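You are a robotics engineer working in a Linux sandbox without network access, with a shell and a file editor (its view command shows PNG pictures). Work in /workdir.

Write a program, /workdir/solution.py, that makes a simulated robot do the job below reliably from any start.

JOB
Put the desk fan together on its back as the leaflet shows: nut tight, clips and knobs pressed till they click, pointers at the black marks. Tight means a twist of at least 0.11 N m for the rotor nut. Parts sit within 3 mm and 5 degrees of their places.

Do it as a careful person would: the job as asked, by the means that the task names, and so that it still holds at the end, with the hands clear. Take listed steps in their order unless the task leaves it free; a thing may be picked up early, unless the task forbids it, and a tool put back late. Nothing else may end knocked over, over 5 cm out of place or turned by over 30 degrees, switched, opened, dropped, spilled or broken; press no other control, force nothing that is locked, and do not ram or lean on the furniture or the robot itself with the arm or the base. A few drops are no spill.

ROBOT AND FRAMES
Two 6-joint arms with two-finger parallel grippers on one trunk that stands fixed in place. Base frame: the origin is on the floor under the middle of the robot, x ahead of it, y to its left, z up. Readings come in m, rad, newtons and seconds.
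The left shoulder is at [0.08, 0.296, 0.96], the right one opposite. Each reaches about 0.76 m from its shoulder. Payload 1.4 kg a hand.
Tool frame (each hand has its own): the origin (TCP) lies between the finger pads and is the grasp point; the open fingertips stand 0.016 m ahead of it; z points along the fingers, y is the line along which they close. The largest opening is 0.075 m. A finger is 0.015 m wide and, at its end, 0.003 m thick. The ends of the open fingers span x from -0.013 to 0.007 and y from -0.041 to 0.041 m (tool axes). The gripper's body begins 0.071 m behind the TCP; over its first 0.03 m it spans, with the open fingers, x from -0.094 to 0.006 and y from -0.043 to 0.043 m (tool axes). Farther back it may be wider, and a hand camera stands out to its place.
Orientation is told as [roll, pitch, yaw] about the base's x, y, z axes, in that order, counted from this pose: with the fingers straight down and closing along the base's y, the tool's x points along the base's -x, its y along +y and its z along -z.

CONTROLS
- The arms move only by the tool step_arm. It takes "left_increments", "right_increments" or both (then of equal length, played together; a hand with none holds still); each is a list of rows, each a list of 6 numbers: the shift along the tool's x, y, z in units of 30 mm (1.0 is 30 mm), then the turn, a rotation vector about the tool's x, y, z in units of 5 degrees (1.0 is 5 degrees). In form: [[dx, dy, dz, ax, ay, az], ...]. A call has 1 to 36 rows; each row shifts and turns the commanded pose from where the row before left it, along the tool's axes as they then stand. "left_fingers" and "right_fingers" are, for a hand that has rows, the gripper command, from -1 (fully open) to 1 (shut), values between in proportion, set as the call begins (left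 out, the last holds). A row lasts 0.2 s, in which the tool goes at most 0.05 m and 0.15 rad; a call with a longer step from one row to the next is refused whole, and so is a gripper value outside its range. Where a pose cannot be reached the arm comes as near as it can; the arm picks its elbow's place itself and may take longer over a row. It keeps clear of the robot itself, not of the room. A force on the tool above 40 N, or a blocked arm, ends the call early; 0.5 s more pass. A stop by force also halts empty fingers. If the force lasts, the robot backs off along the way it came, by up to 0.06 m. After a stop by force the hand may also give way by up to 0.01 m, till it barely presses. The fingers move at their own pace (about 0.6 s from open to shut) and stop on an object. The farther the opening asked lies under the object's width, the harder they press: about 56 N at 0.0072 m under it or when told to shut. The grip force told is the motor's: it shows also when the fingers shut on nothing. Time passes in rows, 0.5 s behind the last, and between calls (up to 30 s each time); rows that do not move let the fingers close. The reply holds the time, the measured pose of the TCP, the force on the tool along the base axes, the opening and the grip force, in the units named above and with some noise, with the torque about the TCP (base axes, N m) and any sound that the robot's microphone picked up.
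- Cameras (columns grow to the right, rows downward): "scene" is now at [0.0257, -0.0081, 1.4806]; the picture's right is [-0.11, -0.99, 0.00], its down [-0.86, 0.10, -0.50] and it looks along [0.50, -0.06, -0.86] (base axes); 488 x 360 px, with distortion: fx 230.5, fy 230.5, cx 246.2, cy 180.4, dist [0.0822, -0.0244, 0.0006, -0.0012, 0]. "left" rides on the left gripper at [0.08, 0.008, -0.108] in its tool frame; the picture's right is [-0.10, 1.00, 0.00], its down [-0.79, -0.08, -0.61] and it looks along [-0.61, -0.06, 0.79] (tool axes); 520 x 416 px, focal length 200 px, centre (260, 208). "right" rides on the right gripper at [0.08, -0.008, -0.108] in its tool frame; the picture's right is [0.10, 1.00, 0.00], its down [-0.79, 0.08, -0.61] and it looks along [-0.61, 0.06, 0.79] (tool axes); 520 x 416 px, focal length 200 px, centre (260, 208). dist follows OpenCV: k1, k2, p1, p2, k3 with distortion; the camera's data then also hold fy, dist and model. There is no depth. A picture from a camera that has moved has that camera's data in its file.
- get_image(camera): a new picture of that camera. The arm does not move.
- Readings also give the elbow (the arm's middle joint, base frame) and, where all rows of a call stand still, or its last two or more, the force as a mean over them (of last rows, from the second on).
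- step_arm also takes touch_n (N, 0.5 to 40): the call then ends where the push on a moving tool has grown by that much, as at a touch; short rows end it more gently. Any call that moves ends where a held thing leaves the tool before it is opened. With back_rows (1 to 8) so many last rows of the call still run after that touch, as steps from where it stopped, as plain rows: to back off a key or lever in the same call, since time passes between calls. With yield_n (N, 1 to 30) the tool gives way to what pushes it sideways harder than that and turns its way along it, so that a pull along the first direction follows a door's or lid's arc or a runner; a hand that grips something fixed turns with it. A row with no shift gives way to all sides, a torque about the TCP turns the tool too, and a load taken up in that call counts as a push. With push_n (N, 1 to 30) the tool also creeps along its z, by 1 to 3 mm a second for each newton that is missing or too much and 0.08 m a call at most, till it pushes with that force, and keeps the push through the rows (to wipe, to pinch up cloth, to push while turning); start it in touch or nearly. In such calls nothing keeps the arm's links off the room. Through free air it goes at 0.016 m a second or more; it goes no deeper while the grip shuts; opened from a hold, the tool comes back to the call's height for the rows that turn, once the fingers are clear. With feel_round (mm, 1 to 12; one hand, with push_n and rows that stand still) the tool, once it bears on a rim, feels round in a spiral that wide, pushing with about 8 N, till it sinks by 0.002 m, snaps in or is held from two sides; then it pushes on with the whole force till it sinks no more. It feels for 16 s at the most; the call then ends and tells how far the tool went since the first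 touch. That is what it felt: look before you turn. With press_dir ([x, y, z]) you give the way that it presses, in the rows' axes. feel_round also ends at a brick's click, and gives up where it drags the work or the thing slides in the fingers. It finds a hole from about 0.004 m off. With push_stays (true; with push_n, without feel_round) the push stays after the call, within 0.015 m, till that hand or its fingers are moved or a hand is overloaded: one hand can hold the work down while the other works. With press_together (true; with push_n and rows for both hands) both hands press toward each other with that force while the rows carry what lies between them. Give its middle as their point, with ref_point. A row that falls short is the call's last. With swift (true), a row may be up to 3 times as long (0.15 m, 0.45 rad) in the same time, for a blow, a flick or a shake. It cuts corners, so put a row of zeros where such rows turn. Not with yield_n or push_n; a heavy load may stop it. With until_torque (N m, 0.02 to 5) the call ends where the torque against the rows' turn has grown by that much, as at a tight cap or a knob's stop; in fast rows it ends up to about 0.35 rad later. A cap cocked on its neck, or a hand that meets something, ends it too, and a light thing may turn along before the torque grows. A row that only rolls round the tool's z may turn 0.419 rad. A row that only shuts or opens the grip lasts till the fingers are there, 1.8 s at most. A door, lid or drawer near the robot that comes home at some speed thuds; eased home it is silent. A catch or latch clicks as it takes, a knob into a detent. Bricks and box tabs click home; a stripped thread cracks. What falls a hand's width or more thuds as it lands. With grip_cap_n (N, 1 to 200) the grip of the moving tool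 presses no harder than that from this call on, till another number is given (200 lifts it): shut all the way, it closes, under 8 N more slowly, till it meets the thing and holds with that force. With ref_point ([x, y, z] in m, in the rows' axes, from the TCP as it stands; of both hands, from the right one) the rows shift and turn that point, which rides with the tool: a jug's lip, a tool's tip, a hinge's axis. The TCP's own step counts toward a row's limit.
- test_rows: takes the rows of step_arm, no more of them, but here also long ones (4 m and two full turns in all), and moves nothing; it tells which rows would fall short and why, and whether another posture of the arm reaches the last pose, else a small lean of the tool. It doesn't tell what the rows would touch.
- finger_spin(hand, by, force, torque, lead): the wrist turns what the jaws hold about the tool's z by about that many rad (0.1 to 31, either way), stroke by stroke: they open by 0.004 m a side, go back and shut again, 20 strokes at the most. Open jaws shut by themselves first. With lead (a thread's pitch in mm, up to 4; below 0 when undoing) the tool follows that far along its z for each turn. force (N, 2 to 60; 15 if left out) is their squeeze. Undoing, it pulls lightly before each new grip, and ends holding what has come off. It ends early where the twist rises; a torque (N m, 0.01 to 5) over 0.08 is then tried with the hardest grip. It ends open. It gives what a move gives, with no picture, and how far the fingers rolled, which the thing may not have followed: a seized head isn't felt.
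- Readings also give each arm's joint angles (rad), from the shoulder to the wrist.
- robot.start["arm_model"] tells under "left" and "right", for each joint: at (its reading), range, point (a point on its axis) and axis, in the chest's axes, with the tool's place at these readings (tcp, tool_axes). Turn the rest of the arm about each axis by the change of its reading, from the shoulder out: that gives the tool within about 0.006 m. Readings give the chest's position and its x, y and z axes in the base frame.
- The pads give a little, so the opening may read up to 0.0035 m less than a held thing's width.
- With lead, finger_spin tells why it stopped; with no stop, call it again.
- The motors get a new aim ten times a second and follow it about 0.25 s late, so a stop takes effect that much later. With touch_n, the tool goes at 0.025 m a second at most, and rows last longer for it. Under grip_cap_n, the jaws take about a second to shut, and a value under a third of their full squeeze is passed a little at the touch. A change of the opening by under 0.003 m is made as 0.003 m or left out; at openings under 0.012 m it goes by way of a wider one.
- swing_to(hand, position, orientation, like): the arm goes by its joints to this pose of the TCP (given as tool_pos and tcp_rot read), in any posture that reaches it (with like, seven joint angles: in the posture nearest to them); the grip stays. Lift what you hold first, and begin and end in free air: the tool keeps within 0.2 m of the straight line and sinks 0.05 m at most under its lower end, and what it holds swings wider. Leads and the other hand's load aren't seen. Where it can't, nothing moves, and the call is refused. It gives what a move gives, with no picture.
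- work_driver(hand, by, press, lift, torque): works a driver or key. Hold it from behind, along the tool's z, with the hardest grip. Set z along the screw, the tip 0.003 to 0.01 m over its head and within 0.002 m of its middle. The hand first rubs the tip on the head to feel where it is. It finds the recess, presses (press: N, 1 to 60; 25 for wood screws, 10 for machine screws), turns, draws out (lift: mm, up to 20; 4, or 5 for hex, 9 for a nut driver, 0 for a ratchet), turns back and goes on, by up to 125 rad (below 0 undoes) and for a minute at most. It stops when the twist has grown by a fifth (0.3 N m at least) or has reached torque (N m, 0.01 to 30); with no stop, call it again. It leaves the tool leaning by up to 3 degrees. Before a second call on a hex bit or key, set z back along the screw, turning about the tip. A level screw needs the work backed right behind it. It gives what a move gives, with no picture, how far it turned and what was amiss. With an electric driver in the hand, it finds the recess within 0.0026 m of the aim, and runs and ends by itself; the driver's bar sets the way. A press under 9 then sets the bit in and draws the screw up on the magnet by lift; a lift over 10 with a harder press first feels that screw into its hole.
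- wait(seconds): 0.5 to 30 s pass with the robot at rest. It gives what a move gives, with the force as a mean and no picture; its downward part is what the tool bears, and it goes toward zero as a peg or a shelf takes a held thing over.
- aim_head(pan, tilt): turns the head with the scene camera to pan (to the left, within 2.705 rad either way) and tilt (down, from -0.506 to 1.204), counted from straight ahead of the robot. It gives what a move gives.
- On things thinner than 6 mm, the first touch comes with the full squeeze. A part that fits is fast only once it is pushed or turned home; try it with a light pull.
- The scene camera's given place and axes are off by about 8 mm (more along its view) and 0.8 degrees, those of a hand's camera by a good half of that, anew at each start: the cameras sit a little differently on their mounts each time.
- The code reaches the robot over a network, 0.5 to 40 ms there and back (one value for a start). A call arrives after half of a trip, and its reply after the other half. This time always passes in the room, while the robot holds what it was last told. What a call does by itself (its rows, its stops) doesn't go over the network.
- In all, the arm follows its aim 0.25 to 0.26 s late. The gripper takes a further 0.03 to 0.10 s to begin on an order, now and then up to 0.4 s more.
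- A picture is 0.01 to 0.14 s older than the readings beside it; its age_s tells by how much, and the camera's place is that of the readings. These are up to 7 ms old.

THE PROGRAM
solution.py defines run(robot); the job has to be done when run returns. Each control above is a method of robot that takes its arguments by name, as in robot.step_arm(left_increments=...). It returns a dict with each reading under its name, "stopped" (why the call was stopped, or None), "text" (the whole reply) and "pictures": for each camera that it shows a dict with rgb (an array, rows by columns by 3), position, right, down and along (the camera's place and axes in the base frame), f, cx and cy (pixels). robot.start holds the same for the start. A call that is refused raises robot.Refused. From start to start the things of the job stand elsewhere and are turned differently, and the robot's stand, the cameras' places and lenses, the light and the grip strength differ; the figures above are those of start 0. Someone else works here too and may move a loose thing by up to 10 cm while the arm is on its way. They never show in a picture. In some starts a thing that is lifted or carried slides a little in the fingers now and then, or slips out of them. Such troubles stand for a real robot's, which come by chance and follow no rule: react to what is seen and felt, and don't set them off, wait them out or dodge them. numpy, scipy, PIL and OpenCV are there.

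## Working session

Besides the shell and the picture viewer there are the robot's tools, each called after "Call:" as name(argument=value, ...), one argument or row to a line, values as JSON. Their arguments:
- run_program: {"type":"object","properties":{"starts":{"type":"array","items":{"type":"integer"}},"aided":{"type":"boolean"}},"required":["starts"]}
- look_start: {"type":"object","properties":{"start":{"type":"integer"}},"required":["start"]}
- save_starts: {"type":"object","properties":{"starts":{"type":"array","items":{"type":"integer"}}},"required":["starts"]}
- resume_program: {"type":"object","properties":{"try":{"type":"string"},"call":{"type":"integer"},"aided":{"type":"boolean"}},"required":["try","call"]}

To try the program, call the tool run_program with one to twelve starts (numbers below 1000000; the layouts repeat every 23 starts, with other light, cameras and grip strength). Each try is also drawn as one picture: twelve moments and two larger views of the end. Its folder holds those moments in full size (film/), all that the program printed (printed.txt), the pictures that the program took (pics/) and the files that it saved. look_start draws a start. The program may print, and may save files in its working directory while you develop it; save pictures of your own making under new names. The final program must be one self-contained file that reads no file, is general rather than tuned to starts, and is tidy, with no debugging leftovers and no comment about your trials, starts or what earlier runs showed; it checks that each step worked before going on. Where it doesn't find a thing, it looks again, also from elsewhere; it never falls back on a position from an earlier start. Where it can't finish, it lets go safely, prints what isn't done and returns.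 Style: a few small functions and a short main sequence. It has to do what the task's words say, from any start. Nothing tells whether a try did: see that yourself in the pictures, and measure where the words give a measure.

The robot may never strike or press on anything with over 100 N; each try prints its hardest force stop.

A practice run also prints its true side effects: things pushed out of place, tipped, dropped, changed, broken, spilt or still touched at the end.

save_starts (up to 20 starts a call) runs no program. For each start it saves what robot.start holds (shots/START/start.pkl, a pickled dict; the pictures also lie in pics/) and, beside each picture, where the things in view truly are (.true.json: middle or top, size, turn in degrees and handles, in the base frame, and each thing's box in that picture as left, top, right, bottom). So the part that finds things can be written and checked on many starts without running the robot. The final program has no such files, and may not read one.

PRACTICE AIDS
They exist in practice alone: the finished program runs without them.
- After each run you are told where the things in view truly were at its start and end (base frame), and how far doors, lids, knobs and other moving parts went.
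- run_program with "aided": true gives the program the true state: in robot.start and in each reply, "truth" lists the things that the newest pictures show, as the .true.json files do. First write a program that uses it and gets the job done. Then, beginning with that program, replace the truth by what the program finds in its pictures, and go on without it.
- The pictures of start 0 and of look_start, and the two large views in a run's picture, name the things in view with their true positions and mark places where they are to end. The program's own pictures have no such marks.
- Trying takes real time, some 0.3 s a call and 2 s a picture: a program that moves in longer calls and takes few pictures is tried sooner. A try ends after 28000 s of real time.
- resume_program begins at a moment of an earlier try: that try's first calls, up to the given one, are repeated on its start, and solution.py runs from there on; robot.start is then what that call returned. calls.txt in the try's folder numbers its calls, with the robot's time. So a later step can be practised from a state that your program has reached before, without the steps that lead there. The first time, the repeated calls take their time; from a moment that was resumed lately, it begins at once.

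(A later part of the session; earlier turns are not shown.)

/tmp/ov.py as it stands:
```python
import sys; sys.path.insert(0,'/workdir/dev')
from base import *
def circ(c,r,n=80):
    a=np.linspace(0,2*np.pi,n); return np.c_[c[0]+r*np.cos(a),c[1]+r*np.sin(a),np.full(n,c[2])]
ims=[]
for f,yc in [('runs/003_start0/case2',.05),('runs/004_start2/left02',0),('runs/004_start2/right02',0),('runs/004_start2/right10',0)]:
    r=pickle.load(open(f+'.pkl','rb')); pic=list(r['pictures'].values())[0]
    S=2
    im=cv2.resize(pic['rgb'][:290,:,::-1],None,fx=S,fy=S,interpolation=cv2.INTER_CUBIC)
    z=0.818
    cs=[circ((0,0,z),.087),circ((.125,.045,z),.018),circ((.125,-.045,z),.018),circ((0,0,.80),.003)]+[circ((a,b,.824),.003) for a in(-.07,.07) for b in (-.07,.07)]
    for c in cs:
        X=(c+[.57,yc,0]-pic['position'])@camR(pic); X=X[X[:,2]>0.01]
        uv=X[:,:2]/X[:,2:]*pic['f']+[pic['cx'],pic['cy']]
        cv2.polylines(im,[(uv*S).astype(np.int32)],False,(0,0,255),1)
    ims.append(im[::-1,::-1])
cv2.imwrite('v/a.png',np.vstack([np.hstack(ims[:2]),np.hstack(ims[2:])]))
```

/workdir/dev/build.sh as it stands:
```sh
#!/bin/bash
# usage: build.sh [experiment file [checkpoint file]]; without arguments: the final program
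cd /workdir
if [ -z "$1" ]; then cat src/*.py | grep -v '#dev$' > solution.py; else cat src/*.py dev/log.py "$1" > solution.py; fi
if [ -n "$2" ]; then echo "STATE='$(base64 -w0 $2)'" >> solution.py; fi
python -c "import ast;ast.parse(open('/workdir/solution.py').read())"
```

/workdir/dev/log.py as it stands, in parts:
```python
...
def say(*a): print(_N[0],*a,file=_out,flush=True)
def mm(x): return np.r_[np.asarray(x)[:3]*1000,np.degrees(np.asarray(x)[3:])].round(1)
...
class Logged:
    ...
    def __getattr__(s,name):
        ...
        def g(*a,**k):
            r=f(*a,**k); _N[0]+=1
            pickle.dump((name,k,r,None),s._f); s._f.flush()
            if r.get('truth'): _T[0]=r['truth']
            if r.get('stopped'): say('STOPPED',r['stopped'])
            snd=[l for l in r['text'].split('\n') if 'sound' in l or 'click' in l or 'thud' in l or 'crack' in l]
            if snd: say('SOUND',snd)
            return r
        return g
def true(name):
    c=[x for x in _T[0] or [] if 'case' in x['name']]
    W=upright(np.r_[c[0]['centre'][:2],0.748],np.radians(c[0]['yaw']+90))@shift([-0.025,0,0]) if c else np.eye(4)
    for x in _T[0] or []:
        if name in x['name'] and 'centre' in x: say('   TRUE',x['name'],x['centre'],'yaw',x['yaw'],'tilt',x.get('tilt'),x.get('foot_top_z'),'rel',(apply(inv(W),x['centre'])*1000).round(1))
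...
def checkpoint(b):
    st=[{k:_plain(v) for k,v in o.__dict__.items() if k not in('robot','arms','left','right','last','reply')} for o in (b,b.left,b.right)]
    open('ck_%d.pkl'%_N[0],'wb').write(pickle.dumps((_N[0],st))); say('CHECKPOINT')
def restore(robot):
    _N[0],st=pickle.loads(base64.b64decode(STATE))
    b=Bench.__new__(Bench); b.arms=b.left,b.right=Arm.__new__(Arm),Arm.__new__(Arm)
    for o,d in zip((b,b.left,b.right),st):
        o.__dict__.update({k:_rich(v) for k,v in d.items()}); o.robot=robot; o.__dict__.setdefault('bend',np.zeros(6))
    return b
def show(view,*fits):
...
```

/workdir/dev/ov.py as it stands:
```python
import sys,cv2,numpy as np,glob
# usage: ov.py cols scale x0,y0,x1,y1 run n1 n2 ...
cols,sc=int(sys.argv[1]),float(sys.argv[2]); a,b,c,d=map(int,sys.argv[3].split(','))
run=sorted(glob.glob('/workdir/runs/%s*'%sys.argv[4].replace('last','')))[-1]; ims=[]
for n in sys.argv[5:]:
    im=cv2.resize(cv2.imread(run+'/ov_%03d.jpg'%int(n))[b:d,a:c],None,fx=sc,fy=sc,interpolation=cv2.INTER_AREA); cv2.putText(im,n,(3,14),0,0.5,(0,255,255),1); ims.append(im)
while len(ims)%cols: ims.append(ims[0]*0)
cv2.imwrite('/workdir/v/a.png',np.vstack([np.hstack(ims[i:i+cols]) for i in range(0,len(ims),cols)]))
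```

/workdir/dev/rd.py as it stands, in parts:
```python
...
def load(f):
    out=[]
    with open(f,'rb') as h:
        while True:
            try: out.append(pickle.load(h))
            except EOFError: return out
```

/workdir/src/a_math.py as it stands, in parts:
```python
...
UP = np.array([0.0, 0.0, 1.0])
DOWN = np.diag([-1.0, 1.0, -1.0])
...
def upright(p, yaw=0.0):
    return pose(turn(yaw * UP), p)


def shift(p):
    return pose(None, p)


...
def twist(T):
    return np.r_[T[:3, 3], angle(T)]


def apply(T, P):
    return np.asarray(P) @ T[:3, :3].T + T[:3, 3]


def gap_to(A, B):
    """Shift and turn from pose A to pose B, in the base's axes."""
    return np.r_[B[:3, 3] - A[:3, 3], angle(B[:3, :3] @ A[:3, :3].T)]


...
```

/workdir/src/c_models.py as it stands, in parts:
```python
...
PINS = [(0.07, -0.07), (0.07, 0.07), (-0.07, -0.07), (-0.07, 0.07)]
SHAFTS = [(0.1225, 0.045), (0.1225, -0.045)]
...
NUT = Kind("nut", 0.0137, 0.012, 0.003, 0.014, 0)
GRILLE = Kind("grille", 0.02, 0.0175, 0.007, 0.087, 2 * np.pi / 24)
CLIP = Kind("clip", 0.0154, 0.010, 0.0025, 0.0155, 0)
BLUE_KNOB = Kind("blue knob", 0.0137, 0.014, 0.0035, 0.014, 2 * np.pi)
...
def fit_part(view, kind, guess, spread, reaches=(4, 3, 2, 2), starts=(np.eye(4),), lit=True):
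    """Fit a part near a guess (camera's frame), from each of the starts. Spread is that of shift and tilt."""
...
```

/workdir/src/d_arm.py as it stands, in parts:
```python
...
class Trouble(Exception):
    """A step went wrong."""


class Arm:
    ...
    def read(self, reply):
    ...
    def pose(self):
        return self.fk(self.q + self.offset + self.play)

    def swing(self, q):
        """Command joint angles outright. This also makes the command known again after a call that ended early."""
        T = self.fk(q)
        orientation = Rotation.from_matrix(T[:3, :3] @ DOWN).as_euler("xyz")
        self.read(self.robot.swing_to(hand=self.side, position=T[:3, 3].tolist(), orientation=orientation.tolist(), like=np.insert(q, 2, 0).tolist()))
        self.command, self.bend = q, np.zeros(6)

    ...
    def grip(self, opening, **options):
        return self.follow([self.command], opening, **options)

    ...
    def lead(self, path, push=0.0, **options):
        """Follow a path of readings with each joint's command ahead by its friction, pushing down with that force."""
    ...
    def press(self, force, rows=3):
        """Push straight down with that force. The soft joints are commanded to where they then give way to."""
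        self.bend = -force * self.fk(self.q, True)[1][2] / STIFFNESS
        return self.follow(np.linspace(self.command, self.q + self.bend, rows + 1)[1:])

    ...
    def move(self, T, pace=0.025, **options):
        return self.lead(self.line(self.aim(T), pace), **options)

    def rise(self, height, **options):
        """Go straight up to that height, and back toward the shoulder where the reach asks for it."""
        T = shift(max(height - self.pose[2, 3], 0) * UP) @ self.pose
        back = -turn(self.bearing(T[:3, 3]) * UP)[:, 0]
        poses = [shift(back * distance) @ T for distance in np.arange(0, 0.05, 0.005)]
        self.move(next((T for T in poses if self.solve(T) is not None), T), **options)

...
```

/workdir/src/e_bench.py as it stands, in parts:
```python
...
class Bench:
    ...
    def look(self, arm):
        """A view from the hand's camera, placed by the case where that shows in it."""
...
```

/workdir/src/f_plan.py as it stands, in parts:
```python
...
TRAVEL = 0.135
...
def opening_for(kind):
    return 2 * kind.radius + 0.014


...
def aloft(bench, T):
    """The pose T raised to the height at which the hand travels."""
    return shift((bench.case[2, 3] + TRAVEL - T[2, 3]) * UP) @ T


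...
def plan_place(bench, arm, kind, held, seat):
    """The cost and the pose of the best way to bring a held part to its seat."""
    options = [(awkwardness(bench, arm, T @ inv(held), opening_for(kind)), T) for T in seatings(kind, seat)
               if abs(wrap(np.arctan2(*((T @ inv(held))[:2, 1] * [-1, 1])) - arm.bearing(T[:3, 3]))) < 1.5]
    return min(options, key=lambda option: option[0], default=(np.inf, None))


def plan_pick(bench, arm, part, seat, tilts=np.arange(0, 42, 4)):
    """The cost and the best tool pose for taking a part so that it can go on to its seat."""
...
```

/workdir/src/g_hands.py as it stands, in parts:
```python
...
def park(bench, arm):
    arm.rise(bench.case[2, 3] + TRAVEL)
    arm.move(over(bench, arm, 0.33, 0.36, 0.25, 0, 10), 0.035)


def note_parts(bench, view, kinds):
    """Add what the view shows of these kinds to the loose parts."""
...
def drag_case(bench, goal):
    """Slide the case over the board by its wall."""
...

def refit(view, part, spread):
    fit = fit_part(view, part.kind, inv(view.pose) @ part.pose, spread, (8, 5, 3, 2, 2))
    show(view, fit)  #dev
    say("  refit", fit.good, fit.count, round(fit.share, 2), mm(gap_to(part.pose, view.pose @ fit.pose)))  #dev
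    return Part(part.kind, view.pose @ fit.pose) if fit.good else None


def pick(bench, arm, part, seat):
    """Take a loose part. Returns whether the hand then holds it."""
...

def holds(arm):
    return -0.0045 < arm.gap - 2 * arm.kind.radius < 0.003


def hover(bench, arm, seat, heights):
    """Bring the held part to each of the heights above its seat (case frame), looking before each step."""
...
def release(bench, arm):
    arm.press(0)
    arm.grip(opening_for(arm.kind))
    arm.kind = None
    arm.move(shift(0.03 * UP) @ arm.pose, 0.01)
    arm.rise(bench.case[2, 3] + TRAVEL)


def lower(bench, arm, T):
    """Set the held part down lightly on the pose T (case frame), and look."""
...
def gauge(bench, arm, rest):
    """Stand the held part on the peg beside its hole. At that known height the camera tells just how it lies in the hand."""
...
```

View /workdir/start0/pics/000_scene.png

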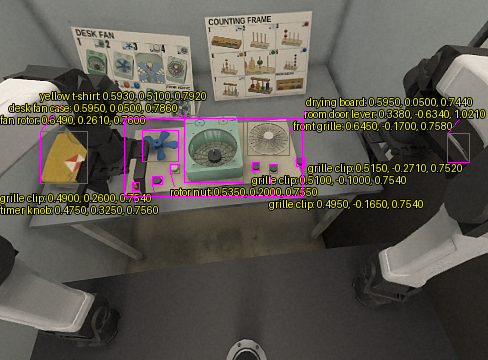

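```bash
cd /workdir && cat > dev/e14.py <<'EOF'
def run(robot):
    robot=Logged(robot); b=restore(robot); L,R=b.arms
    L.swing(L.q); L.kind=NUT
    release(b,L); b.look(L); true('case')
    for p in b.loose: say(p.kind.name,mm(twist(p.pose)))
    drag_case(b,upright((0.517,0.01,b.case[2,3]),np.pi/2)); true('case')
    park(b,L)
    checkpoint(b)
    seat=shift([0,0,0.0635])
    part=[p for p in b.loose if p.kind is GRILLE][0]
    say(pick(b,R,part,b.case@seat)); true('grille')
    cost,T=plan_place(b,R,GRILLE,R.held,b.case@seat); seat=inv(b.case)@T
    R.move(aloft(b,T@inv(R.held)))
    hover(b,R,seat,[0.035,0.018,None]); true('front grille'); true('case')
    checkpoint(b)
EOF
dev/build.sh dev/e14.py runs/022_start2/ck_266.pkl
```

```text
(no output)
```

Call:
resume_program(
  try="022_start2",
  call=266,
  aided=true,
)

```text
start 2: the program crashed; ended at 499 s after 40 calls; force stops 0; side effects: none; picture: runs/023_start2/film.png
truly, at the start (base frame, m): fan rotor middle [0.649, 0.211, 0.76], turned -90.0 degrees; front grille middle [0.645, -0.22, 0.758], turned -90.0 degrees; rotor nut middle [0.535, 0.15, 0.755], turned 180.0 degrees; grille clip middle [0.51, -0.15, 0.754], turned 180.0 degrees; grille clip middle [0.495, -0.215, 0.754], turned 180.0 degrees; grille clip middle [0.604, -0.409, 0.746], turned -69.0 degrees; grille clip middle [0.49, 0.21, 0.754], turned 180.0 degrees; speed knob middle [0.535, 0.275, 0.756], turned -55.0 degrees; timer knob middle [0.475, 0.275, 0.756], turned -55.0 degrees; room door lever middle [0.338, -0.684, 1.021], turned to -0.0 degrees (shut 0.0, open 40.0); yellow t-shirt middle [0.593, 0.46, 0.792], its own corners (two of the hem, then the upper outer ends) [[0.704, 0.485, 0.795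], [0.701, 0.41, 0.789], [0.621, 0.393, 0.791], [0.624, 0.523, 0.792]], the middle of its top edge [0.705, 0.462, 0.791], 27% lying open; folded t-shirt middle [0.613, 0.452, 0.771], turned -89.0 degrees; folded t-shirt middle [0.611, 0.455, 0.75], turned -91.0 degrees
truly, at the end (base frame, m): fan rotor middle [0.526, 0.007, 0.782], turned -2.0 degrees; front grille middle [0.645, -0.22, 0.758], turned -90.0 degrees; rotor nut middle [0.523, 0.007, 0.802], turned -74.0 degrees; grille clip middle [0.511, -0.151, 0.754], turned 176.0 degrees; grille clip middle [0.495, -0.215, 0.754], turned 180.0 degrees; grille clip middle [0.604, -0.409, 0.746], turned -69.0 degrees; grille clip middle [0.49, 0.21, 0.754], turned 180.0 degrees; speed knob middle [0.535, 0.275, 0.756], turned -55.0 degrees; timer knob middle [0.475, 0.275, 0.756], turned -55.0 degrees; drying board middle [0.595, 0.0, 0.744], turned -90.0 degrees; desk fan case middle [0.523, 0.032, 0.786], turned 0.0 degrees; leaflet middle [0.989, -0.225, 0.873], turned -90.0 degrees; yellow t-shirt middle [0.593, 0.46, 0.792], its own corners (two of the hem, then the upper outer ends) [[0.704, 0.485, 0.795], [0.701, 0.41, 0.789], [0.621, 0.393, 0.791], [0.624, 0.523, 0.792]], the middle of its top edge [0.705, 0.462, 0.791], 27% lying open; folded t-shirt middle [0.613, 0.452, 0.771], turned -89.0 degrees; folded t-shirt middle [0.611, 0.455, 0.75], turned -91.0 degrees
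truly, parts that move: room door lever turns from 0 (shut) to 40 (open) degrees: -0 at the start, -0 to -0 on the way, -0 at the end
Traceback (most recent call last):
ValueError: not enough values to unpack (expected 2, got 0)

During handling of the above exception, another exception occurred:

Traceback (most recent call last):
  File "solution.py", line 1061, in run
    cost,T=plan_place(b,R,GRILLE,R.held,b.case@seat); seat=inv(b.case)@T
           ~~~~~~~~~~^^^^^^^^^^^^^^^^^^^^^^^^^^^^^^^
  File "solution.py", line 810, in plan_place
    if abs(wrap(np.arctan2(*((T @ inv(held))[:2, 1] * [-1, 1])) - arm.bearing(T[:3, 3]))) < 1.5]
                                  ~~~^^^^^^
numpy.linalg.LinAlgError: 0-dimensional array given. Array must be at least two-dimensional
```

```bash
cd /workdir && cat runs/023_start2/dbg.txt; ls runs/023_start2; python dev/ov.py 1 0.6 0,0,1560,1248 last $(ls runs/023_start2/ov_* | tail -1 | sed 's/.*ov_//;s/.jpg//')
```

```text
272    TRUE desk fan case [0.517, 0.006, 0.786] yaw -85.0 tilt 0 [0.748, 0.824] rel [25. -0. 38.]
272 grille [ 641.8 -225.2  746.5    0.1   -0.3   -0.3]
272 clip [ 595.  -410.6  744.2    0.4    0.3   -0. ]
272 clip [ 506.2 -154.9  747.8   -0.4    0.2   -0. ]
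272 clip [ 490.5 -219.9  748.5   -0.2    0.3   -0. ]
272 clip [484.6 213.3 744.9   0.2   0.2   0. ]
272 blue knob [529.2 278.3 744.7  -0.    0.2  34.4]
272 orange knob [474.4 279.7 739.5   4.5 -18.1  42.2]
272 drag left 16 18 [-91.5   0.   62.  110.5 110.5 -29.4]
280  grip 0.0186 [-0.3  1.4 -2.1  0.   0.   0.4]
287  case [520.3   1.3 742.9   0.    0.   77.9] [  3.3  -8.7   1.    0.    0.  -12.1]
287 drag left 4 4 [   0.    91.5   62.  -179.8    0.     9. ]
295  grip 0.0188 [-0.6  0.3  0.3 -0.   0.1  0.2]
302  case [517.5   9.4 743.6   0.    0.   89.3] [ 0.5 -0.6  1.8  0.   0.  -0.7]
302    TRUE desk fan case [0.523, 0.032, 0.786] yaw 0.0 tilt 0 [0.748, 0.824] rel [25.  0. 38.]
304 CHECKPOINT
304 pick grille 1.28660035127516 [-637.  -225.9 -770.2   -2.1  -32.2   -7.1]
306   refit False 27 0.2 [ 1.8  0.4 -0.  -0.  -0.  -1.2]
306 False
306    TRUE front grille [0.645, -0.22, 0.758] yaw -90.0 tilt 0 [0.748, 0.768] rel [-227. -122.   10.]
306    TRUE grille clip [0.511, -0.151, 0.754] yaw 176.0 tilt 0 [0.748, 0.76] rel [-158.   12.    6.]
306    TRUE grille clip [0.495, -0.215, 0.754] yaw 180.0 tilt 0 [0.748, 0.76] rel [-222.   28.    6.]
306    TRUE grille clip [0.604, -0.409, 0.746] yaw -69.0 tilt 0 [0.74, 0.752] rel [-416.  -81.   -2.]
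306    TRUE grille clip [0.49, 0.21, 0.754] yaw 180.0 tilt 0 [0.748, 0.76] rel [203.  33.   6.]
calls.txt
ck_304.pkl
dbg.txt
film
film.png
log.pkl
looks.pkl
ov_306.jpg
pics
printed.txt
solution.py
```

View /workdir/v/a.png

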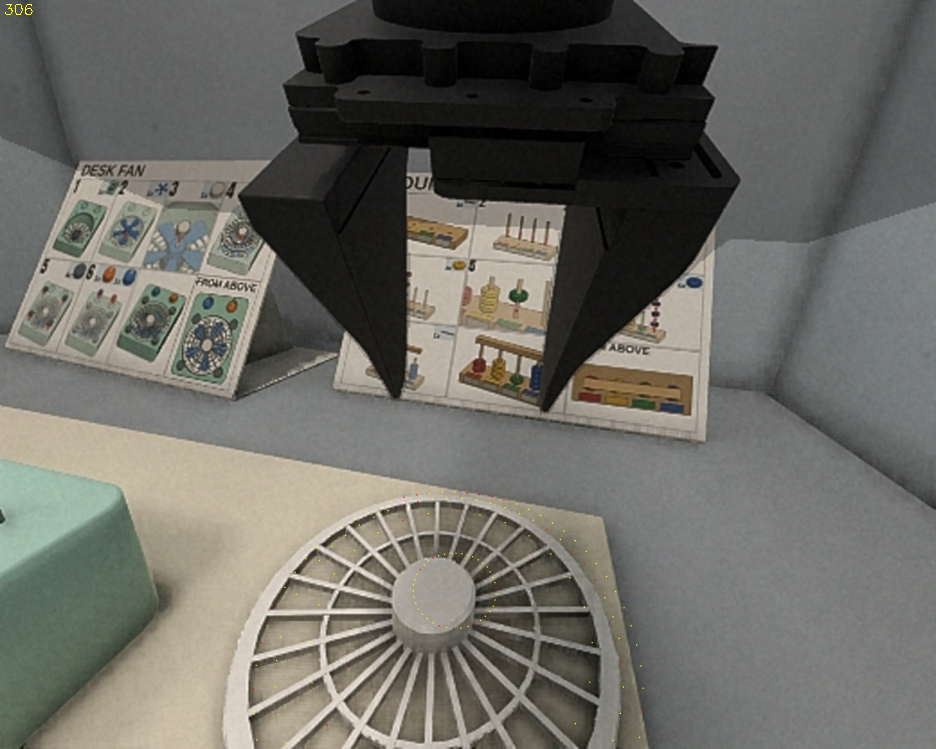

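```bash
cd /workdir && python - <<'EOF'
import re
s=open('src/g_hands.py').read()
a=s.index('def refit('); b=s.index('def holds(')
s=s[:a]+'''def forget(bench, part):
    bench.loose = [other for other in bench.loose if other is not part]


def pick(bench, arm, part, seat):
    """Take a loose part, looking at it from above and again from close by."""
    kind = part.kind
    arm.move(aloft(bench, plan_pick(bench, arm, part, seat)[1]), opening=opening_for(kind))
    forget(bench, part)
    note_parts(bench, bench.look(arm), [kind])
    near = [other for other in bench.loose if other.kind is kind and norm((other.pose - part.pose)[:2, 3]) < 0.03]
    if not near:
        raise Mishap(f"the {kind.name} isn't where it was")
    say("  found", mm(gap_to(part.pose, near[0].pose)))  #dev
    part = near[0]
    cost, tool = plan_pick(bench, arm, part, seat)
    say("pick", kind.name, cost, mm(twist(inv(pose(DOWN)) @ tool)))  #dev
    forget(bench, part)
    arm.move(shift(0.03 * UP) @ tool, 0.02)
    view = bench.look(arm)
    fit = fit_part(view, kind, inv(view.pose) @ part.pose, [0.004, 0.004, 0.003, 0.01, 0.01], (10, 6, 3, 2, 2))
    show(view, fit)  #dev
    say("  refit", fit.good, fit.count, round(fit.share, 2), mm(gap_to(part.pose, view.pose @ fit.pose)))  #dev
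    if not fit.good:
        raise Mishap(f"the {kind.name} isn't where it was")
    lying = view.pose @ fit.pose
    arm.move(shift((lying - part.pose)[:3, 3]) @ tool, 0.008)
    arm.grip(0)
    arm.kind, arm.held = kind, inv(arm.pose) @ lying
    say("  gap", arm.gap, arm.force, mm(gap_to(inv(tool) @ part.pose, arm.held)))  #dev
    arm.held[1, 3] = 0
    arm.rise(bench.case[2, 3] + TRAVEL)


'''+s[b:]
open('src/g_hands.py','w').write(s)
s=open('src/d_arm.py').read()
s=s.replace('''    """A step went wrong."""
''','''    """The job can't go on."""


class Mishap(Trouble):
    """A step went wrong and may be tried again."""
''')
open('src/d_arm.py','w').write(s)
EOF
cat > dev/e15.py <<'EOF'
def run(robot):
    robot=Logged(robot); b=restore(robot); L,R=b.arms
    seat=shift([0,0,0.0635])
    part=[p for p in b.loose if p.kind is GRILLE][0]
    pick(b,R,part,b.case@seat); true('front grille')
    cost,T=plan_place(b,R,GRILLE,R.held,b.case@seat); seat=inv(b.case)@T
    R.move(aloft(b,T@inv(R.held)))
    hover(b,R,seat,[0.035,0.018,None]); true('front grille'); true('case')
    checkpoint(b)
    R.move(b.case@shift(0.001*UP)@seat@inv(R.held),0.004); R.lead([R.q]*2,4)
    hover(b,R,seat,[None]); true('front grille'); say(R.force)
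    release(b,R); v=b.look(R); true('front grille'); true('case')
    fit=fit_part(v,GRILLE,inv(v.pose)@b.case@seat,[0.003,0.003,0.003,0.03,0.03]); show(v,fit,b.last); say(v.sighted,fit.count,fit.share,mm(gap_to(seat,inv(b.case)@v.pose@fit.pose)))
    checkpoint(b)
EOF
dev/build.sh dev/e15.py runs/023_start2/ck_304.pkl
```

```text
(no output)
```

Call:
resume_program(
  try="023_start2",
  call=304,
  aided=true,
)

```text
start 2: the program ran to its end; ended at 520 s after 21 calls; force stops 0; side effects: none; picture: runs/024_start2/film.png
truly, at the start (base frame, m): fan rotor middle [0.649, 0.211, 0.76], turned -90.0 degrees; front grille middle [0.645, -0.22, 0.758], turned -90.0 degrees; rotor nut middle [0.535, 0.15, 0.755], turned 180.0 degrees; grille clip middle [0.51, -0.15, 0.754], turned 180.0 degrees; grille clip middle [0.495, -0.215, 0.754], turned 180.0 degrees; grille clip middle [0.604, -0.409, 0.746], turned -69.0 degrees; grille clip middle [0.49, 0.21, 0.754], turned 180.0 degrees; speed knob middle [0.535, 0.275, 0.756], turned -55.0 degrees; timer knob middle [0.475, 0.275, 0.756], turned -55.0 degrees; room door lever middle [0.338, -0.684, 1.021], turned to -0.0 degrees (shut 0.0, open 40.0); yellow t-shirt middle [0.593, 0.46, 0.792], its own corners (two of the hem, then the upper outer ends) [[0.704, 0.485, 0.795], [0.701, 0.41, 0.789], [0.621, 0.393, 0.791], [0.624, 0.523, 0.792]], the middle of its top edge [0.705, 0.462, 0.791], 27% lying open; folded t-shirt middle [0.613, 0.452, 0.771], turned -89.0 degrees; folded t-shirt middle [0.611, 0.455, 0.75], turned -91.0 degrees
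truly, at the end (base frame, m): fan rotor middle [0.526, 0.007, 0.782], turned -2.0 degrees; front grille middle [0.522, 0.008, 0.82], turned -61.0 degrees; rotor nut middle [0.522, 0.007, 0.802], turned -74.0 degrees; grille clip middle [0.511, -0.151, 0.754], turned 176.0 degrees; grille clip middle [0.495, -0.215, 0.754], turned 180.0 degrees; grille clip middle [0.49, 0.21, 0.754], turned 180.0 degrees; speed knob middle [0.535, 0.275, 0.756], turned -55.0 degrees; timer knob middle [0.475, 0.275, 0.756], turned -55.0 degrees; desk fan case middle [0.523, 0.032, 0.786], turned 0.0 degrees; drying board middle [0.595, 0.0, 0.744], turned -90.0 degrees; yellow t-shirt middle [0.593, 0.46, 0.792], its own corners (two of the hem, then the upper outer ends) [[0.704, 0.485, 0.795], [0.701, 0.41, 0.789], [0.621, 0.393, 0.791], [0.624, 0.523, 0.792]], the middle of its top edge [0.705, 0.462, 0.791], 27% lying open; folded t-shirt middle [0.613, 0.452, 0.771], turned -89.0 degrees; folded t-shirt middle [0.611, 0.455, 0.75], turned -91.0 degrees
truly, parts that move: room door lever turns from 0 (shut) to 40 (open) degrees: -0 at the start, -0 to -0 on the way, -0 at the end
```

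```bash
cd /workdir && cat $(ls -d runs/* | tail -1)/dbg.txt
```

```text
306   found [-2.2 10.  -1.9  0.1 -0.1 15.2]
306 pick grille 1.2827351440788115 [-634.7 -216.1 -768.3   -2.6  -32.3   -8.1]
308   refit True 137 0.84 [-2.2  0.3  0.5  0.1  0.1 -0. ]
310   gap 0.0384 [-2.4 -0.9  1.7] [-0.6  0.1 -0.8 -0.1  0.1  0.2]
311    TRUE front grille [0.638, -0.22, 0.856] yaw -90.0 tilt 2 [0.843, 0.869] rel [-227. -115.  108.]
313   hover True 62 0.9 True 102 0.78 [ 1.1 -0.1 -1.3 -0.3  0.  -0.3] off [-3.5  1.5 43.8  0.8  0.3  0.2]
315   hover True 72 0.92 True 103 0.79 [ 0.2  0.2 -0.2  0.1  0.1  0. ] off [-1.  -0.9 33.9  0.5  0.5  0. ]
317   hover True 137 0.94 True 101 0.77 [0. 0. 0. 0. 0. 0.] off [-1.2  2.  13.6  0.7  0.7  0.2]
317    TRUE front grille [0.521, 0.006, 0.834] yaw -61.0 tilt 1 [0.822, 0.846] rel [-1.  2. 86.]
317    TRUE desk fan case [0.523, 0.032, 0.786] yaw 0.0 tilt 0 [0.748, 0.824] rel [25.  0. 38.]
317 CHECKPOINT
320   hover True 145 0.84 True 102 0.78 [-0.1  0.1  0.1  0.3 -0.   0.1] off [ 0.7  0.2 -0.7 -0.  -0.  -0.2]
320    TRUE front grille [0.522, 0.008, 0.82] yaw -61.0 tilt 0 [0.81, 0.83] rel [ 1.  1. 72.]
320 [2.5 1.  6. ]
325    TRUE front grille [0.522, 0.008, 0.82] yaw -61.0 tilt 0 [0.81, 0.83] rel [ 1.  1. 72.]
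325    TRUE desk fan case [0.523, 0.032, 0.786] yaw 0.0 tilt 0 [0.748, 0.824] rel [25.  0. 38.]
325 True 144 0.8674698795180723 [ 0.7  0.1 -1.   0.2  0.1 -0.3]
325 CHECKPOINT
```

```bash
cd /workdir && python dev/ov.py 2 0.45 0,200,1560,1248 last 317 325
```

```text
(no output)
```

View /workdir/v/a.png

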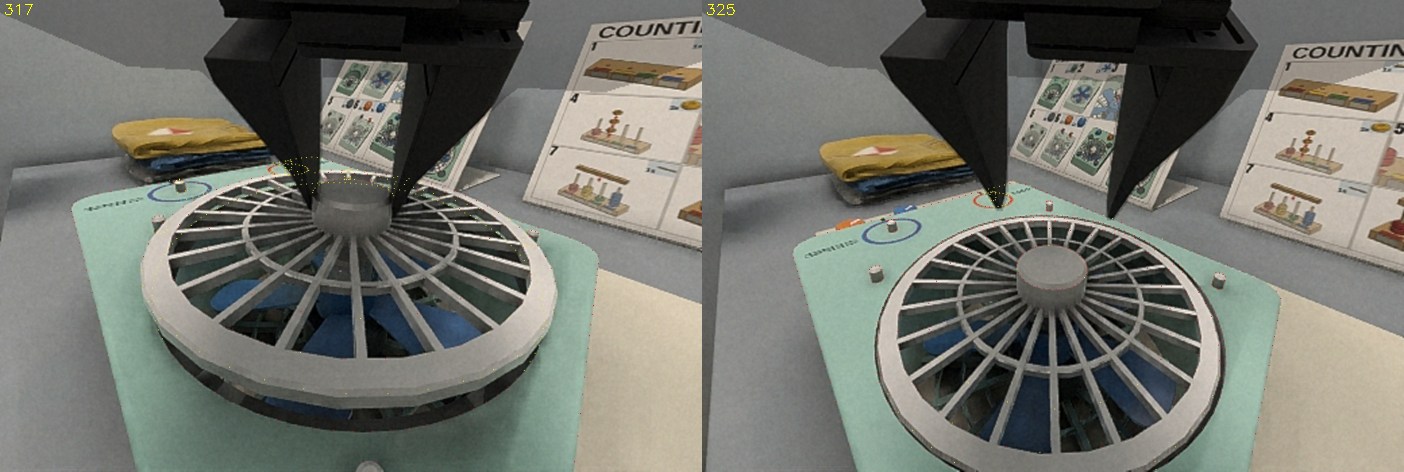

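```bash
cd /workdir && cat > dev/e16.py <<'EOF'
def run(robot):
    robot=Logged(robot); b=restore(robot); L,R=b.arms
    pin=PINS[3]
    rest=shift([*pin,0.0755])
    part=min([p for p in b.loose if p.kind is CLIP],key=lambda p:abs(p.pose[1,3]+0.15))
    pick(b,R,part,b.case@rest)
    cost,T=plan_place(b,R,CLIP,R.held,b.case@rest); rest=inv(b.case)@T
    R.move(aloft(b,T@inv(R.held)))
    def rep():
        c=[x for x in _T[0] if 'case' in x['name']][0]
        W=upright(np.r_[c['centre'][:2],0.748],np.radians(c['yaw']+90))@shift([-0.025,0,0])
        for x in _T[0]:
            if 'clip' in x['name'] and x['centre'][2]>0.8: say('   TRUE',((apply(inv(W),x['centre'])-[*pin,0.006])*1000).round(1),'tilt',x['tilt'],c['centre'],c['yaw'])
    hover(b,R,rest,[0.025,0.012,None]); rep()
    checkpoint(b)
    gauge(b,R,rest); rep()
    aim=np.zeros(3)
    for i in range(6):
        lower(b,R,shift(aim)@rest); rep()
        miss=gap_to(rest,inv(b.case)@R.pose@R.held)[:3]
        if miss[2]<-0.001: break
        aim[:2]-=0.5*miss[:2]
    checkpoint(b)
    for f in (6,10,14,18,22):
        R.press(f); v=b.look(R); say(f,R.force,R.gap,mm(gap_to(rest,inv(b.case)@R.pose@R.held))); rep(); show(v,b.last)
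    checkpoint(b)
EOF
dev/build.sh dev/e16.py runs/024_start2/ck_325.pkl
```

```text
(no output)
```

Call:
resume_program(
  try="024_start2",
  call=325,
  aided=true,
)

```text
start 2: the program ran to its end; ended at 564 s after 52 calls; force stops 0; side effects: bf clip0 is still touched; picture: runs/025_start2/film.png
truly, at the start (base frame, m): fan rotor middle [0.649, 0.211, 0.76], turned -90.0 degrees; front grille middle [0.645, -0.22, 0.758], turned -90.0 degrees; rotor nut middle [0.535, 0.15, 0.755], turned 180.0 degrees; grille clip middle [0.51, -0.15, 0.754], turned 180.0 degrees; grille clip middle [0.495, -0.215, 0.754], turned 180.0 degrees; grille clip middle [0.604, -0.409, 0.746], turned -69.0 degrees; grille clip middle [0.49, 0.21, 0.754], turned 180.0 degrees; speed knob middle [0.535, 0.275, 0.756], turned -55.0 degrees; timer knob middle [0.475, 0.275, 0.756], turned -55.0 degrees; room door lever middle [0.338, -0.684, 1.021], turned to -0.0 degrees (shut 0.0, open 40.0); yellow t-shirt middle [0.593, 0.46, 0.792], its own corners (two of the hem, then the upper outer ends) [[0.704, 0.485, 0.795], [0.701, 0.41, 0.789], [0.621, 0.393, 0.791], [0.624, 0.523, 0.792]], the middle of its top edge [0.705, 0.462, 0.791], 27% lying open; folded t-shirt middle [0.613, 0.452, 0.771], turned -89.0 degrees; folded t-shirt middle [0.611, 0.455, 0.75], turned -91.0 degrees
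truly, at the end (base frame, m): fan rotor middle [0.526, 0.006, 0.782], turned -3.0 degrees; front grille middle [0.522, 0.008, 0.82], turned -63.0 degrees; rotor nut middle [0.522, 0.007, 0.802], turned -74.0 degrees; grille clip middle [0.451, -0.063, 0.822], turned -171.0 degrees; grille clip middle [0.495, -0.215, 0.754], turned 180.0 degrees; grille clip middle [0.49, 0.21, 0.754], turned 180.0 degrees; speed knob middle [0.535, 0.275, 0.756], turned -55.0 degrees; timer knob middle [0.475, 0.275, 0.756], turned -55.0 degrees; desk fan case middle [0.522, 0.032, 0.786], turned -1.0 degrees; drying board middle [0.595, 0.0, 0.744], turned -90.0 degrees; yellow t-shirt middle [0.593, 0.46, 0.792], its own corners (two of the hem, then the upper outer ends) [[0.704, 0.485, 0.795], [0.701, 0.41, 0.789], [0.621, 0.393, 0.791], [0.624, 0.523, 0.792]], the middle of its top edge [0.705, 0.462, 0.791], 27% lying open; folded t-shirt middle [0.613, 0.452, 0.771], turned -89.0 degrees; folded t-shirt middle [0.611, 0.455, 0.75], turned -91.0 degrees
truly, parts that move: room door lever turns from 0 (shut) to 40 (open) degrees: -0 at the start, -0 to -0 on the way, -0 at the end
```

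```bash
cd /workdir && cat $(ls -d runs/* | tail -1)/dbg.txt
```

```text
327   found [-0.4  6.2 -1.7  0.3  0.3 -0. ]
327 pick clip 0.2181185568571653 [-504.2 -149.3 -765.6   -1.9  -11.4  -18.7]
329   refit True 54 0.84 [-0.3  0.2 -1.1 -0.1  0.1  0. ]
331   gap 0.0297 [2.6 0.1 3.1] [-0.7  0.2 -1.5  0.2  0.  -0.1]
334   hover True 229 0.88 True 23 0.77 [ 1.6 -0.  -0.1 -0.  -0.   0. ] off [ 0.2  1.6 37.2  0.6  0.   0.1]
336   hover True 222 0.85 True 20 0.67 [ 0.1  0.  -0.2  0.  -0.  -0. ] off [ 2.5 -1.5 28.  -0.4 -0.5  0.2]
338   hover True 191 0.84 True 22 0.76 [ 0.1  0.2 -0.   0.  -0.  -0. ] off [ 1.4  0.  11.7  0.1 -0.1  0.2]
338    TRUE [ 2.  1. 86.] tilt 1 [0.523, 0.032, 0.786] 0.0
338 CHECKPOINT
340   landed [ 0.6 -0.4  1.8 -0.1 -0.1 -0.2] [2.1 0.4 2.8]
342   lowered True [-1.2 -3.1  1.4 -0.2 -0.1 -0.3] [1.3 1.2 6.8]
342   gauge False 15 0.52 [ 0.6 -1.7 -1.4 -0.  -0.   0. ] [ 5.3 -0.9  0.  -0.2 -0.1 -0.3]
343    TRUE [ 5.  3. 85.] tilt 0 [0.523, 0.032, 0.786] 0.0
345   landed [ 1.8  0.4  1.5 -0.1 -0.3 -0.1] [-0.2  1.2  2.9]
347   lowered True [ 3.1  0.3  1.3 -0.  -0.4  0.2] [-3.  -1.1  4.5]
347    TRUE [ 4.  1. 76.] tilt 1 [0.523, 0.032, 0.786] 0.0
349   landed [ 0.6 -0.6  1.5 -0.2 -0.1 -0.1] [2.5 1.6 2. ]
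351   lowered True [ 0.2 -1.3  0.4 -0.1 -0.2 -0.1] [-1.1 -0.1  2.8]
351    TRUE [ 0.  0. 75.] tilt 1 [0.523, 0.032, 0.786] 0.0
353   landed [ 0.2 -0.7  1.7 -0.2  0.1 -0.1] [1.9 2.4 1.2]
355   lowered True [-1.1 -1.3  0.4  0.1  0.  -0.2] [1.3 0.9 3.7]
355    TRUE [-1.  0. 75.] tilt 0 [0.523, 0.032, 0.786] 0.0
357   landed [ 1.4 -1.2  4.  -0.2 -0.2 -0.2] [ 6.4  2.3 -0.4]
359   lowered True [-1.5 -1.4  1.9  0.2 -0.  -0.4] [2.  1.6 0.8]
359    TRUE [-1.  0. 76.] tilt 0 [0.523, 0.032, 0.786] 0.0
361   landed [ 0.6 -0.4  1.7 -0.  -0.1 -0. ] [1.9 0.  0.8]
363   lowered True [-0.5 -0.9 -0.6  0.1  0.1 -0. ] [4.6 1.  3.7]
363    TRUE [ 1.  1. 74.] tilt 0 [0.523, 0.032, 0.786] 0.0
365   landed [ 0.1 -1.1  2.2  0.  -0.3 -0.2] [1.4 1.  1.4]
367   lowered True [ 0.4 -0.4  0.2  0.2 -0.2  0. ] [-0.1  0.7  2.5]
367    TRUE [ 2.  2. 75.] tilt 0 [0.523, 0.032, 0.786] 0.0
367 CHECKPOINT
369 6 [-3.7 -1.5  6.9] 0.0297 [-0.4  0.3 -3.7  0.5  0.2 -0. ]
369    TRUE [-1.2 -0.7 69. ] tilt 0 [0.522, 0.032, 0.786] -1.0
371 10 [-1.6 -0.6  9.7] 0.0297 [-0.6  0.4 -5.5  0.7  0.4  0. ]
371    TRUE [-1.2 -0.7 69. ] tilt 0 [0.522, 0.032, 0.786] -1.0
373 14 [-0.6 -0.2 12.9] 0.0297 [-0.5  0.2 -5.8  0.8  0.4  0. ]
373    TRUE [-1.2 -0.7 69. ] tilt 0 [0.522, 0.032, 0.786] -1.0
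375 18 [-3.2 -1.7 16.1] 0.0297 [-0.3  0.2 -6.6  1.   0.5  0. ]
375    TRUE [-1.2 -0.7 68. ] tilt 0 [0.522, 0.032, 0.786] -1.0
377 22 [ 0.8  0.2 21.6] 0.0297 [-0.3  0.1 -6.7  1.2  0.6  0.1]
377    TRUE [-1.2 -0.7 68. ] tilt 0 [0.522, 0.032, 0.786] -1.0
377 CHECKPOINT
```

```bash
cd /workdir && cat dev/rd.py; python - <<'EOF'
import sys; sys.path.insert(0,'dev')
from rd import load
L=list(load('runs/025_start2/log.pkl'))
for name,k,r,_ in L[-10:]:
    if name=='step_arm': print([x for x in r if 'right' not in x and 'left' not in x], r['text'][:1200].replace('\n',' | ')[-500:]); print()
EOF
python dev/ov.py 3 0.8 480,480,1080,980 last 342 369 377
```

```text
import pickle
def load(f):
    out=[]
    with open(f,'rb') as h:
        while True:
            try: out.append(pickle.load(h))
            except EOFError: return out
['stopped', 'text', 't', 'chest position', 'chest axes', 'head pan, tilt', 'truth', 'pictures'] , -0.059, 0.838] | right_tcp_rot: [0.021, -0.234, 0.607] | right_force: [-3.7, -1.5, 6.9] | right_moment: [0.03, -0.03, 0.01] | right_finger_gap: 0.0297 | right_grasp_force: 53.1 | right_joint angles: [0.546, 0.768, 0.0, 1.316, 0.826, 1.536, -0.059] | right_elbow: [0.2338, -0.1941, 1.1501] | right joints allow a turn about the tool's z of: [2.094, -1.92] | chest position: [-0.0002, -0.0002, 0.9601] | chest axes: [[1.0, 0.0, 0.0], [0.0, 1.0, 0.0], [0.0, 0.0, 1.0]] | head pan, tilt: [-0.002, 0.85]

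['stopped', 'text', 't', 'chest position', 'chest axes', 'head pan, tilt', 'truth', 'pictures'] 9, 0.8368] | right_tcp_rot: [0.021, -0.23, 0.609] | right_force: [-1.6, -0.6, 9.7] | right_moment: [0.01, -0.04, -0.03] | right_finger_gap: 0.0297 | right_grasp_force: 53.7 | right_joint angles: [0.546, 0.773, 0.0, 1.312, 0.829, 1.536, -0.061] | right_elbow: [0.2349, -0.194, 1.1491] | right joints allow a turn about the tool's z of: [2.094, -1.92] | chest position: [-0.0003, -0.0002, 0.9601] | chest axes: [[1.0, 0.0, 0.0001], [0.0, 1.0, 0.0], [-0.0001, 0.0, 1.0]] | head pan, tilt: [-0.002, 0.85]

['stopped', 'text', 't', 'chest position', 'chest axes', 'head pan, tilt', 'truth', 'pictures'] 0.836] | right_tcp_rot: [0.021, -0.227, 0.609] | right_force: [-0.6, -0.2, 12.9] | right_moment: [-0.02, -0.02, -0.02] | right_finger_gap: 0.0297 | right_grasp_force: 52.8 | right_joint angles: [0.546, 0.777, 0.0, 1.309, 0.831, 1.536, -0.061] | right_elbow: [0.2349, -0.1931, 1.1479] | right joints allow a turn about the tool's z of: [2.094, -1.92] | chest position: [-0.0004, -0.0002, 0.9601] | chest axes: [[1.0, 0.0, 0.0002], [0.0, 1.0, 0.0], [-0.0002, 0.0, 1.0]] | head pan, tilt: [-0.002, 0.85]

['stopped', 'text', 't', 'chest position', 'chest axes', 'head pan, tilt', 'heard', 'truth', 'pictures'] ht_tcp_rot: [0.022, -0.222, 0.609] | right_force: [-3.2, -1.7, 16.1] | right_moment: [-0.02, -0.16, 0.04] | right_finger_gap: 0.0297 | right_grasp_force: 53.1 | right_joint angles: [0.548, 0.784, 0.0, 1.302, 0.836, 1.536, -0.059] | right_elbow: [0.2361, -0.193, 1.1471] | right joints allow a turn about the tool's z of: [2.094, -1.92] | chest position: [-0.0004, -0.0002, 0.9601] | chest axes: [[1.0, 0.0, 0.0003], [0.0, 1.0, 0.0], [-0.0003, 0.0, 1.0]] | head pan, tilt: [-0.002, 0.85] | heard: snap

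['stopped', 'text', 't', 'chest position', 'chest axes', 'head pan, tilt', 'truth', 'pictures'] 8331] | right_tcp_rot: [0.022, -0.215, 0.611] | right_force: [0.8, 0.2, 21.6] | right_moment: [-0.05, -0.11, 0.0] | right_finger_gap: 0.0297 | right_grasp_force: 52.9 | right_joint angles: [0.548, 0.791, 0.0, 1.295, 0.843, 1.534, -0.061] | right_elbow: [0.2369, -0.192, 1.146] | right joints allow a turn about the tool's z of: [2.094, -1.92] | chest position: [-0.0005, -0.0002, 0.9601] | chest axes: [[1.0, 0.0, 0.0003], [0.0, 1.0, -0.0001], [-0.0003, 0.0001, 1.0]] | head pan, tilt: [-0.002, 0.85]
```

View /workdir/v/a.png

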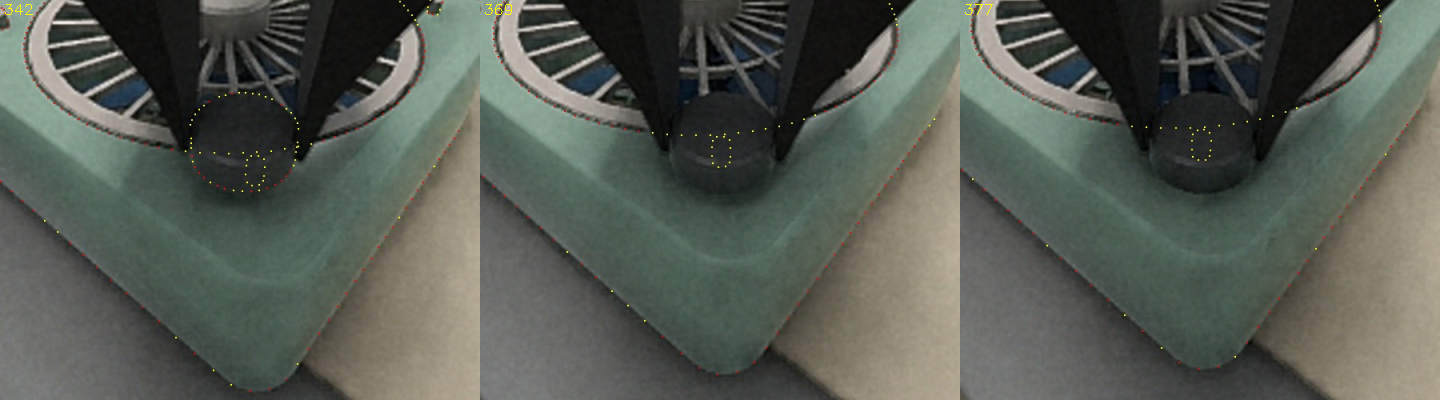

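```bash
cd /workdir && python - <<'EOF'
import sys,glob; sys.path.insert(0,'dev')
from rd import load
for f in sorted(glob.glob('runs/*/log.pkl'))[-14:]:
    try: L=load(f)
    except Exception as e: print(f,e); continue
    h=[(i,x[0],x[2]['heard']) for i,x in enumerate(L) if 'heard' in x[2]]
    if h: print(f,h)
EOF
python - <<'EOF'
s=open('/workdir/dev/log.py').read()
a=s.index("            snd=["); b=s.index("            return r")
s=s[:a]+"            if r.get('heard'): say('HEARD',r['heard'])\n"+s[b:]
open('/workdir/dev/log.py','w').write(s)
EOF
cat > dev/e17.py <<'EOF'
def run(robot):
    robot=Logged(robot); b=restore(robot); L,R=b.arms
    R.swing(R.q); release(b,R); b.pegs.remove(PINS[3]); b.fitted.append((CLIP,shift([*PINS[3],0.068]))); b.look(R); park(b,R)
    pin=SHAFTS[0]
    rest=upright([*pin,0.0755],np.radians(-35))
    part=[p for p in b.loose if p.kind is BLUE_KNOB][0]
    pick(b,L,part,b.case@rest)
    L.move(aloft(b,b.case@rest@inv(L.held)))
    def rep():
        c=[x for x in _T[0] if 'case' in x['name']][0]
        W=upright(np.r_[c['centre'][:2],0.748],np.radians(c['yaw']+90))@shift([-0.025,0,0])
        for x in _T[0]:
            if 'knob' in x['name'] and x['centre'][2]>0.8: say('   TRUE',((apply(inv(W),x['centre'])-[*pin,0.008])*1000).round(1),'yaw',x['yaw']-c['yaw'],'tilt',x['tilt'],c['centre'],c['yaw'])
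    hover(b,L,rest,[0.025,0.012,None]); rep()
    checkpoint(b)
    aim=np.zeros(3)
    for i in range(4):
        L.move(b.case@shift(aim+0.012*UP)@rest@inv(L.held),0.012); L.move(b.case@shift(aim)@rest@inv(L.held),0.004); L.press(7)
        v=b.look(L); show(v,b.last); miss=gap_to(rest,inv(b.case)@L.pose@L.held)[:3]; say(mm(gap_to(rest,inv(b.case)@L.pose@L.held)),L.force); rep()
        if miss[2]<-0.003: break
        aim[:2]-=0.5*miss[:2]
    checkpoint(b)
    for f in (10,13,16,19,22):
        r=L.press(f); v=b.look(L); say(f,L.force,L.gap,mm(gap_to(rest,inv(b.case)@L.pose@L.held))); rep(); show(v,b.last)
        if r.get('heard'): break
    for k in range(3):
        P=L.pose@L.held; axis=shift(P[:3,3])
        r=L.lead([L.aim(axis@upright((0,0,0),a)@inv(axis)@L.pose) for a in np.radians([3,6,9,12])],10,until_torque=0.15); b.look(L); say('turn',L.moment); rep()
        if r['stopped']: break
    checkpoint(b)
EOF
dev/build.sh dev/e17.py runs/025_start2/ck_377.pkl
```

```text
runs/025_start2/log.pkl [(49, 'step_arm', 'snap')]
```

Call:
resume_program(
  try="025_start2",
  call=377,
  aided=true,
)

```text
start 2: the program crashed; ended at 587 s after 21 calls; force stops 0; side effects: bf speed is still touched; picture: runs/026_start2/film.png
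truly, at the start (base frame, m): fan rotor middle [0.649, 0.211, 0.76], turned -90.0 degrees; front grille middle [0.645, -0.22, 0.758], turned -90.0 degrees; rotor nut middle [0.535, 0.15, 0.755], turned 180.0 degrees; grille clip middle [0.51, -0.15, 0.754], turned 180.0 degrees; grille clip middle [0.495, -0.215, 0.754], turned 180.0 degrees; grille clip middle [0.604, -0.409, 0.746], turned -69.0 degrees; grille clip middle [0.49, 0.21, 0.754], turned 180.0 degrees; speed knob middle [0.535, 0.275, 0.756], turned -55.0 degrees; timer knob middle [0.475, 0.275, 0.756], turned -55.0 degrees; room door lever middle [0.338, -0.684, 1.021], turned to -0.0 degrees (shut 0.0, open 40.0); yellow t-shirt middle [0.593, 0.46, 0.792], its own corners (two of the hem, then the upper outer ends) [[0.704, 0.485, 0.795], [0.701, 0.41, 0.789], [0.621, 0.393, 0.791], [0.624, 0.523, 0.792]], the middle of its top edge [0.705, 0.462, 0.791], 27% lying open; folded t-shirt middle [0.613, 0.452, 0.771], turned -89.0 degrees; folded t-shirt middle [0.611, 0.455, 0.75], turned -91.0 degrees
truly, at the end (base frame, m): fan rotor middle [0.526, 0.006, 0.782], turned -3.0 degrees; front grille middle [0.522, 0.008, 0.82], turned -63.0 degrees; rotor nut middle [0.522, 0.007, 0.802], turned -74.0 degrees; grille clip middle [0.451, -0.063, 0.822], turned -171.0 degrees; grille clip middle [0.495, -0.215, 0.754], turned 180.0 degrees; grille clip middle [0.604, -0.409, 0.746], turned -69.0 degrees; grille clip middle [0.49, 0.21, 0.754], turned 180.0 degrees; speed knob middle [0.479, 0.131, 0.842], turned -38.0 degrees; timer knob middle [0.475, 0.275, 0.756], turned -55.0 degrees; desk fan case middle [0.522, 0.032, 0.786], turned -1.0 degrees; drying board middle [0.595, 0.0, 0.744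], turned -90.0 degrees; yellow t-shirt middle [0.593, 0.46, 0.792], its own corners (two of the hem, then the upper outer ends) [[0.704, 0.485, 0.795], [0.701, 0.41, 0.789], [0.621, 0.393, 0.791], [0.624, 0.523, 0.792]], the middle of its top edge [0.705, 0.462, 0.791], 27% lying open; folded t-shirt middle [0.613, 0.452, 0.771], turned -89.0 degrees; folded t-shirt middle [0.611, 0.455, 0.75], turned -91.0 degrees
truly, parts that move: room door lever turns from 0 (shut) to 40 (open) degrees: -0 at the start, -0 to -0 on the way, -0 at the end
Traceback (most recent call last):
  File "solution.py", line 1073, in run
    checkpoint(b)
    ~~~~~~~~~~^^^
  File "solution.py", line 1039, in checkpoint
    open('ck_%d.pkl'%_N[0],'wb').write(pickle.dumps((_N[0],st))); say('CHECKPOINT')
                                       ~~~~~~~~~~~~^^^^^^^^^^^^
_pickle.PicklingError: Can't pickle <class '<run_path>.Kind'>: import of module '<run_path>' failed
```

```bash
cd /workdir && cat $(ls -d runs/* | tail -1)/dbg.txt
```

```text
387   found [ 1.1  0.6 -0.2  0.5 -0.   1.1]
387 pick blue knob 0.28886659646414764 [-529.3  279.3 -764.7    1.5   -7.6   26.5]
389   refit True 49 0.77 [-0.  -0.   1.1 -0.1 -0.1 -1.5]
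391   gap 0.0265 [0.9 1.  1.9] [-1.9  0.8 -1.6 -0.  -0.4  1.7]
394   hover True 194 0.81 True 22 0.85 [-0.7  0.  -0.3 -0.1 -0.  -0.5] off [ 3.1  0.6 37.8  0.5 -0.3  0.6]
396   hover True 193 0.8 True 18 0.69 [-0.2 -0.2 -0.2 -0.4 -0.  -3.2] off [ 1.  -2.9 30.3 -0.4  0.2  3.5]
398   hover True 170 0.81 True 20 0.77 [ 0.2  0.  -0.2  0.  -0.   0.1] off [ 1.4 -1.  10.9  0.1  0.1  0.3]
398    TRUE [ 0.7 -0.3 86. ] yaw -37.0 tilt 0 [0.522, 0.032, 0.786] -1.0
```

```bash
cd /workdir && sed -i 's/b.fitted.append((CLIP,shift(\[\*PINS\[3\],0.068\])))/b.fitted.append(Part(CLIP,shift([*PINS[3],0.068])))/' dev/e17.py && dev/build.sh dev/e17.py runs/025_start2/ck_377.pkl
```

```text
(no output)
```

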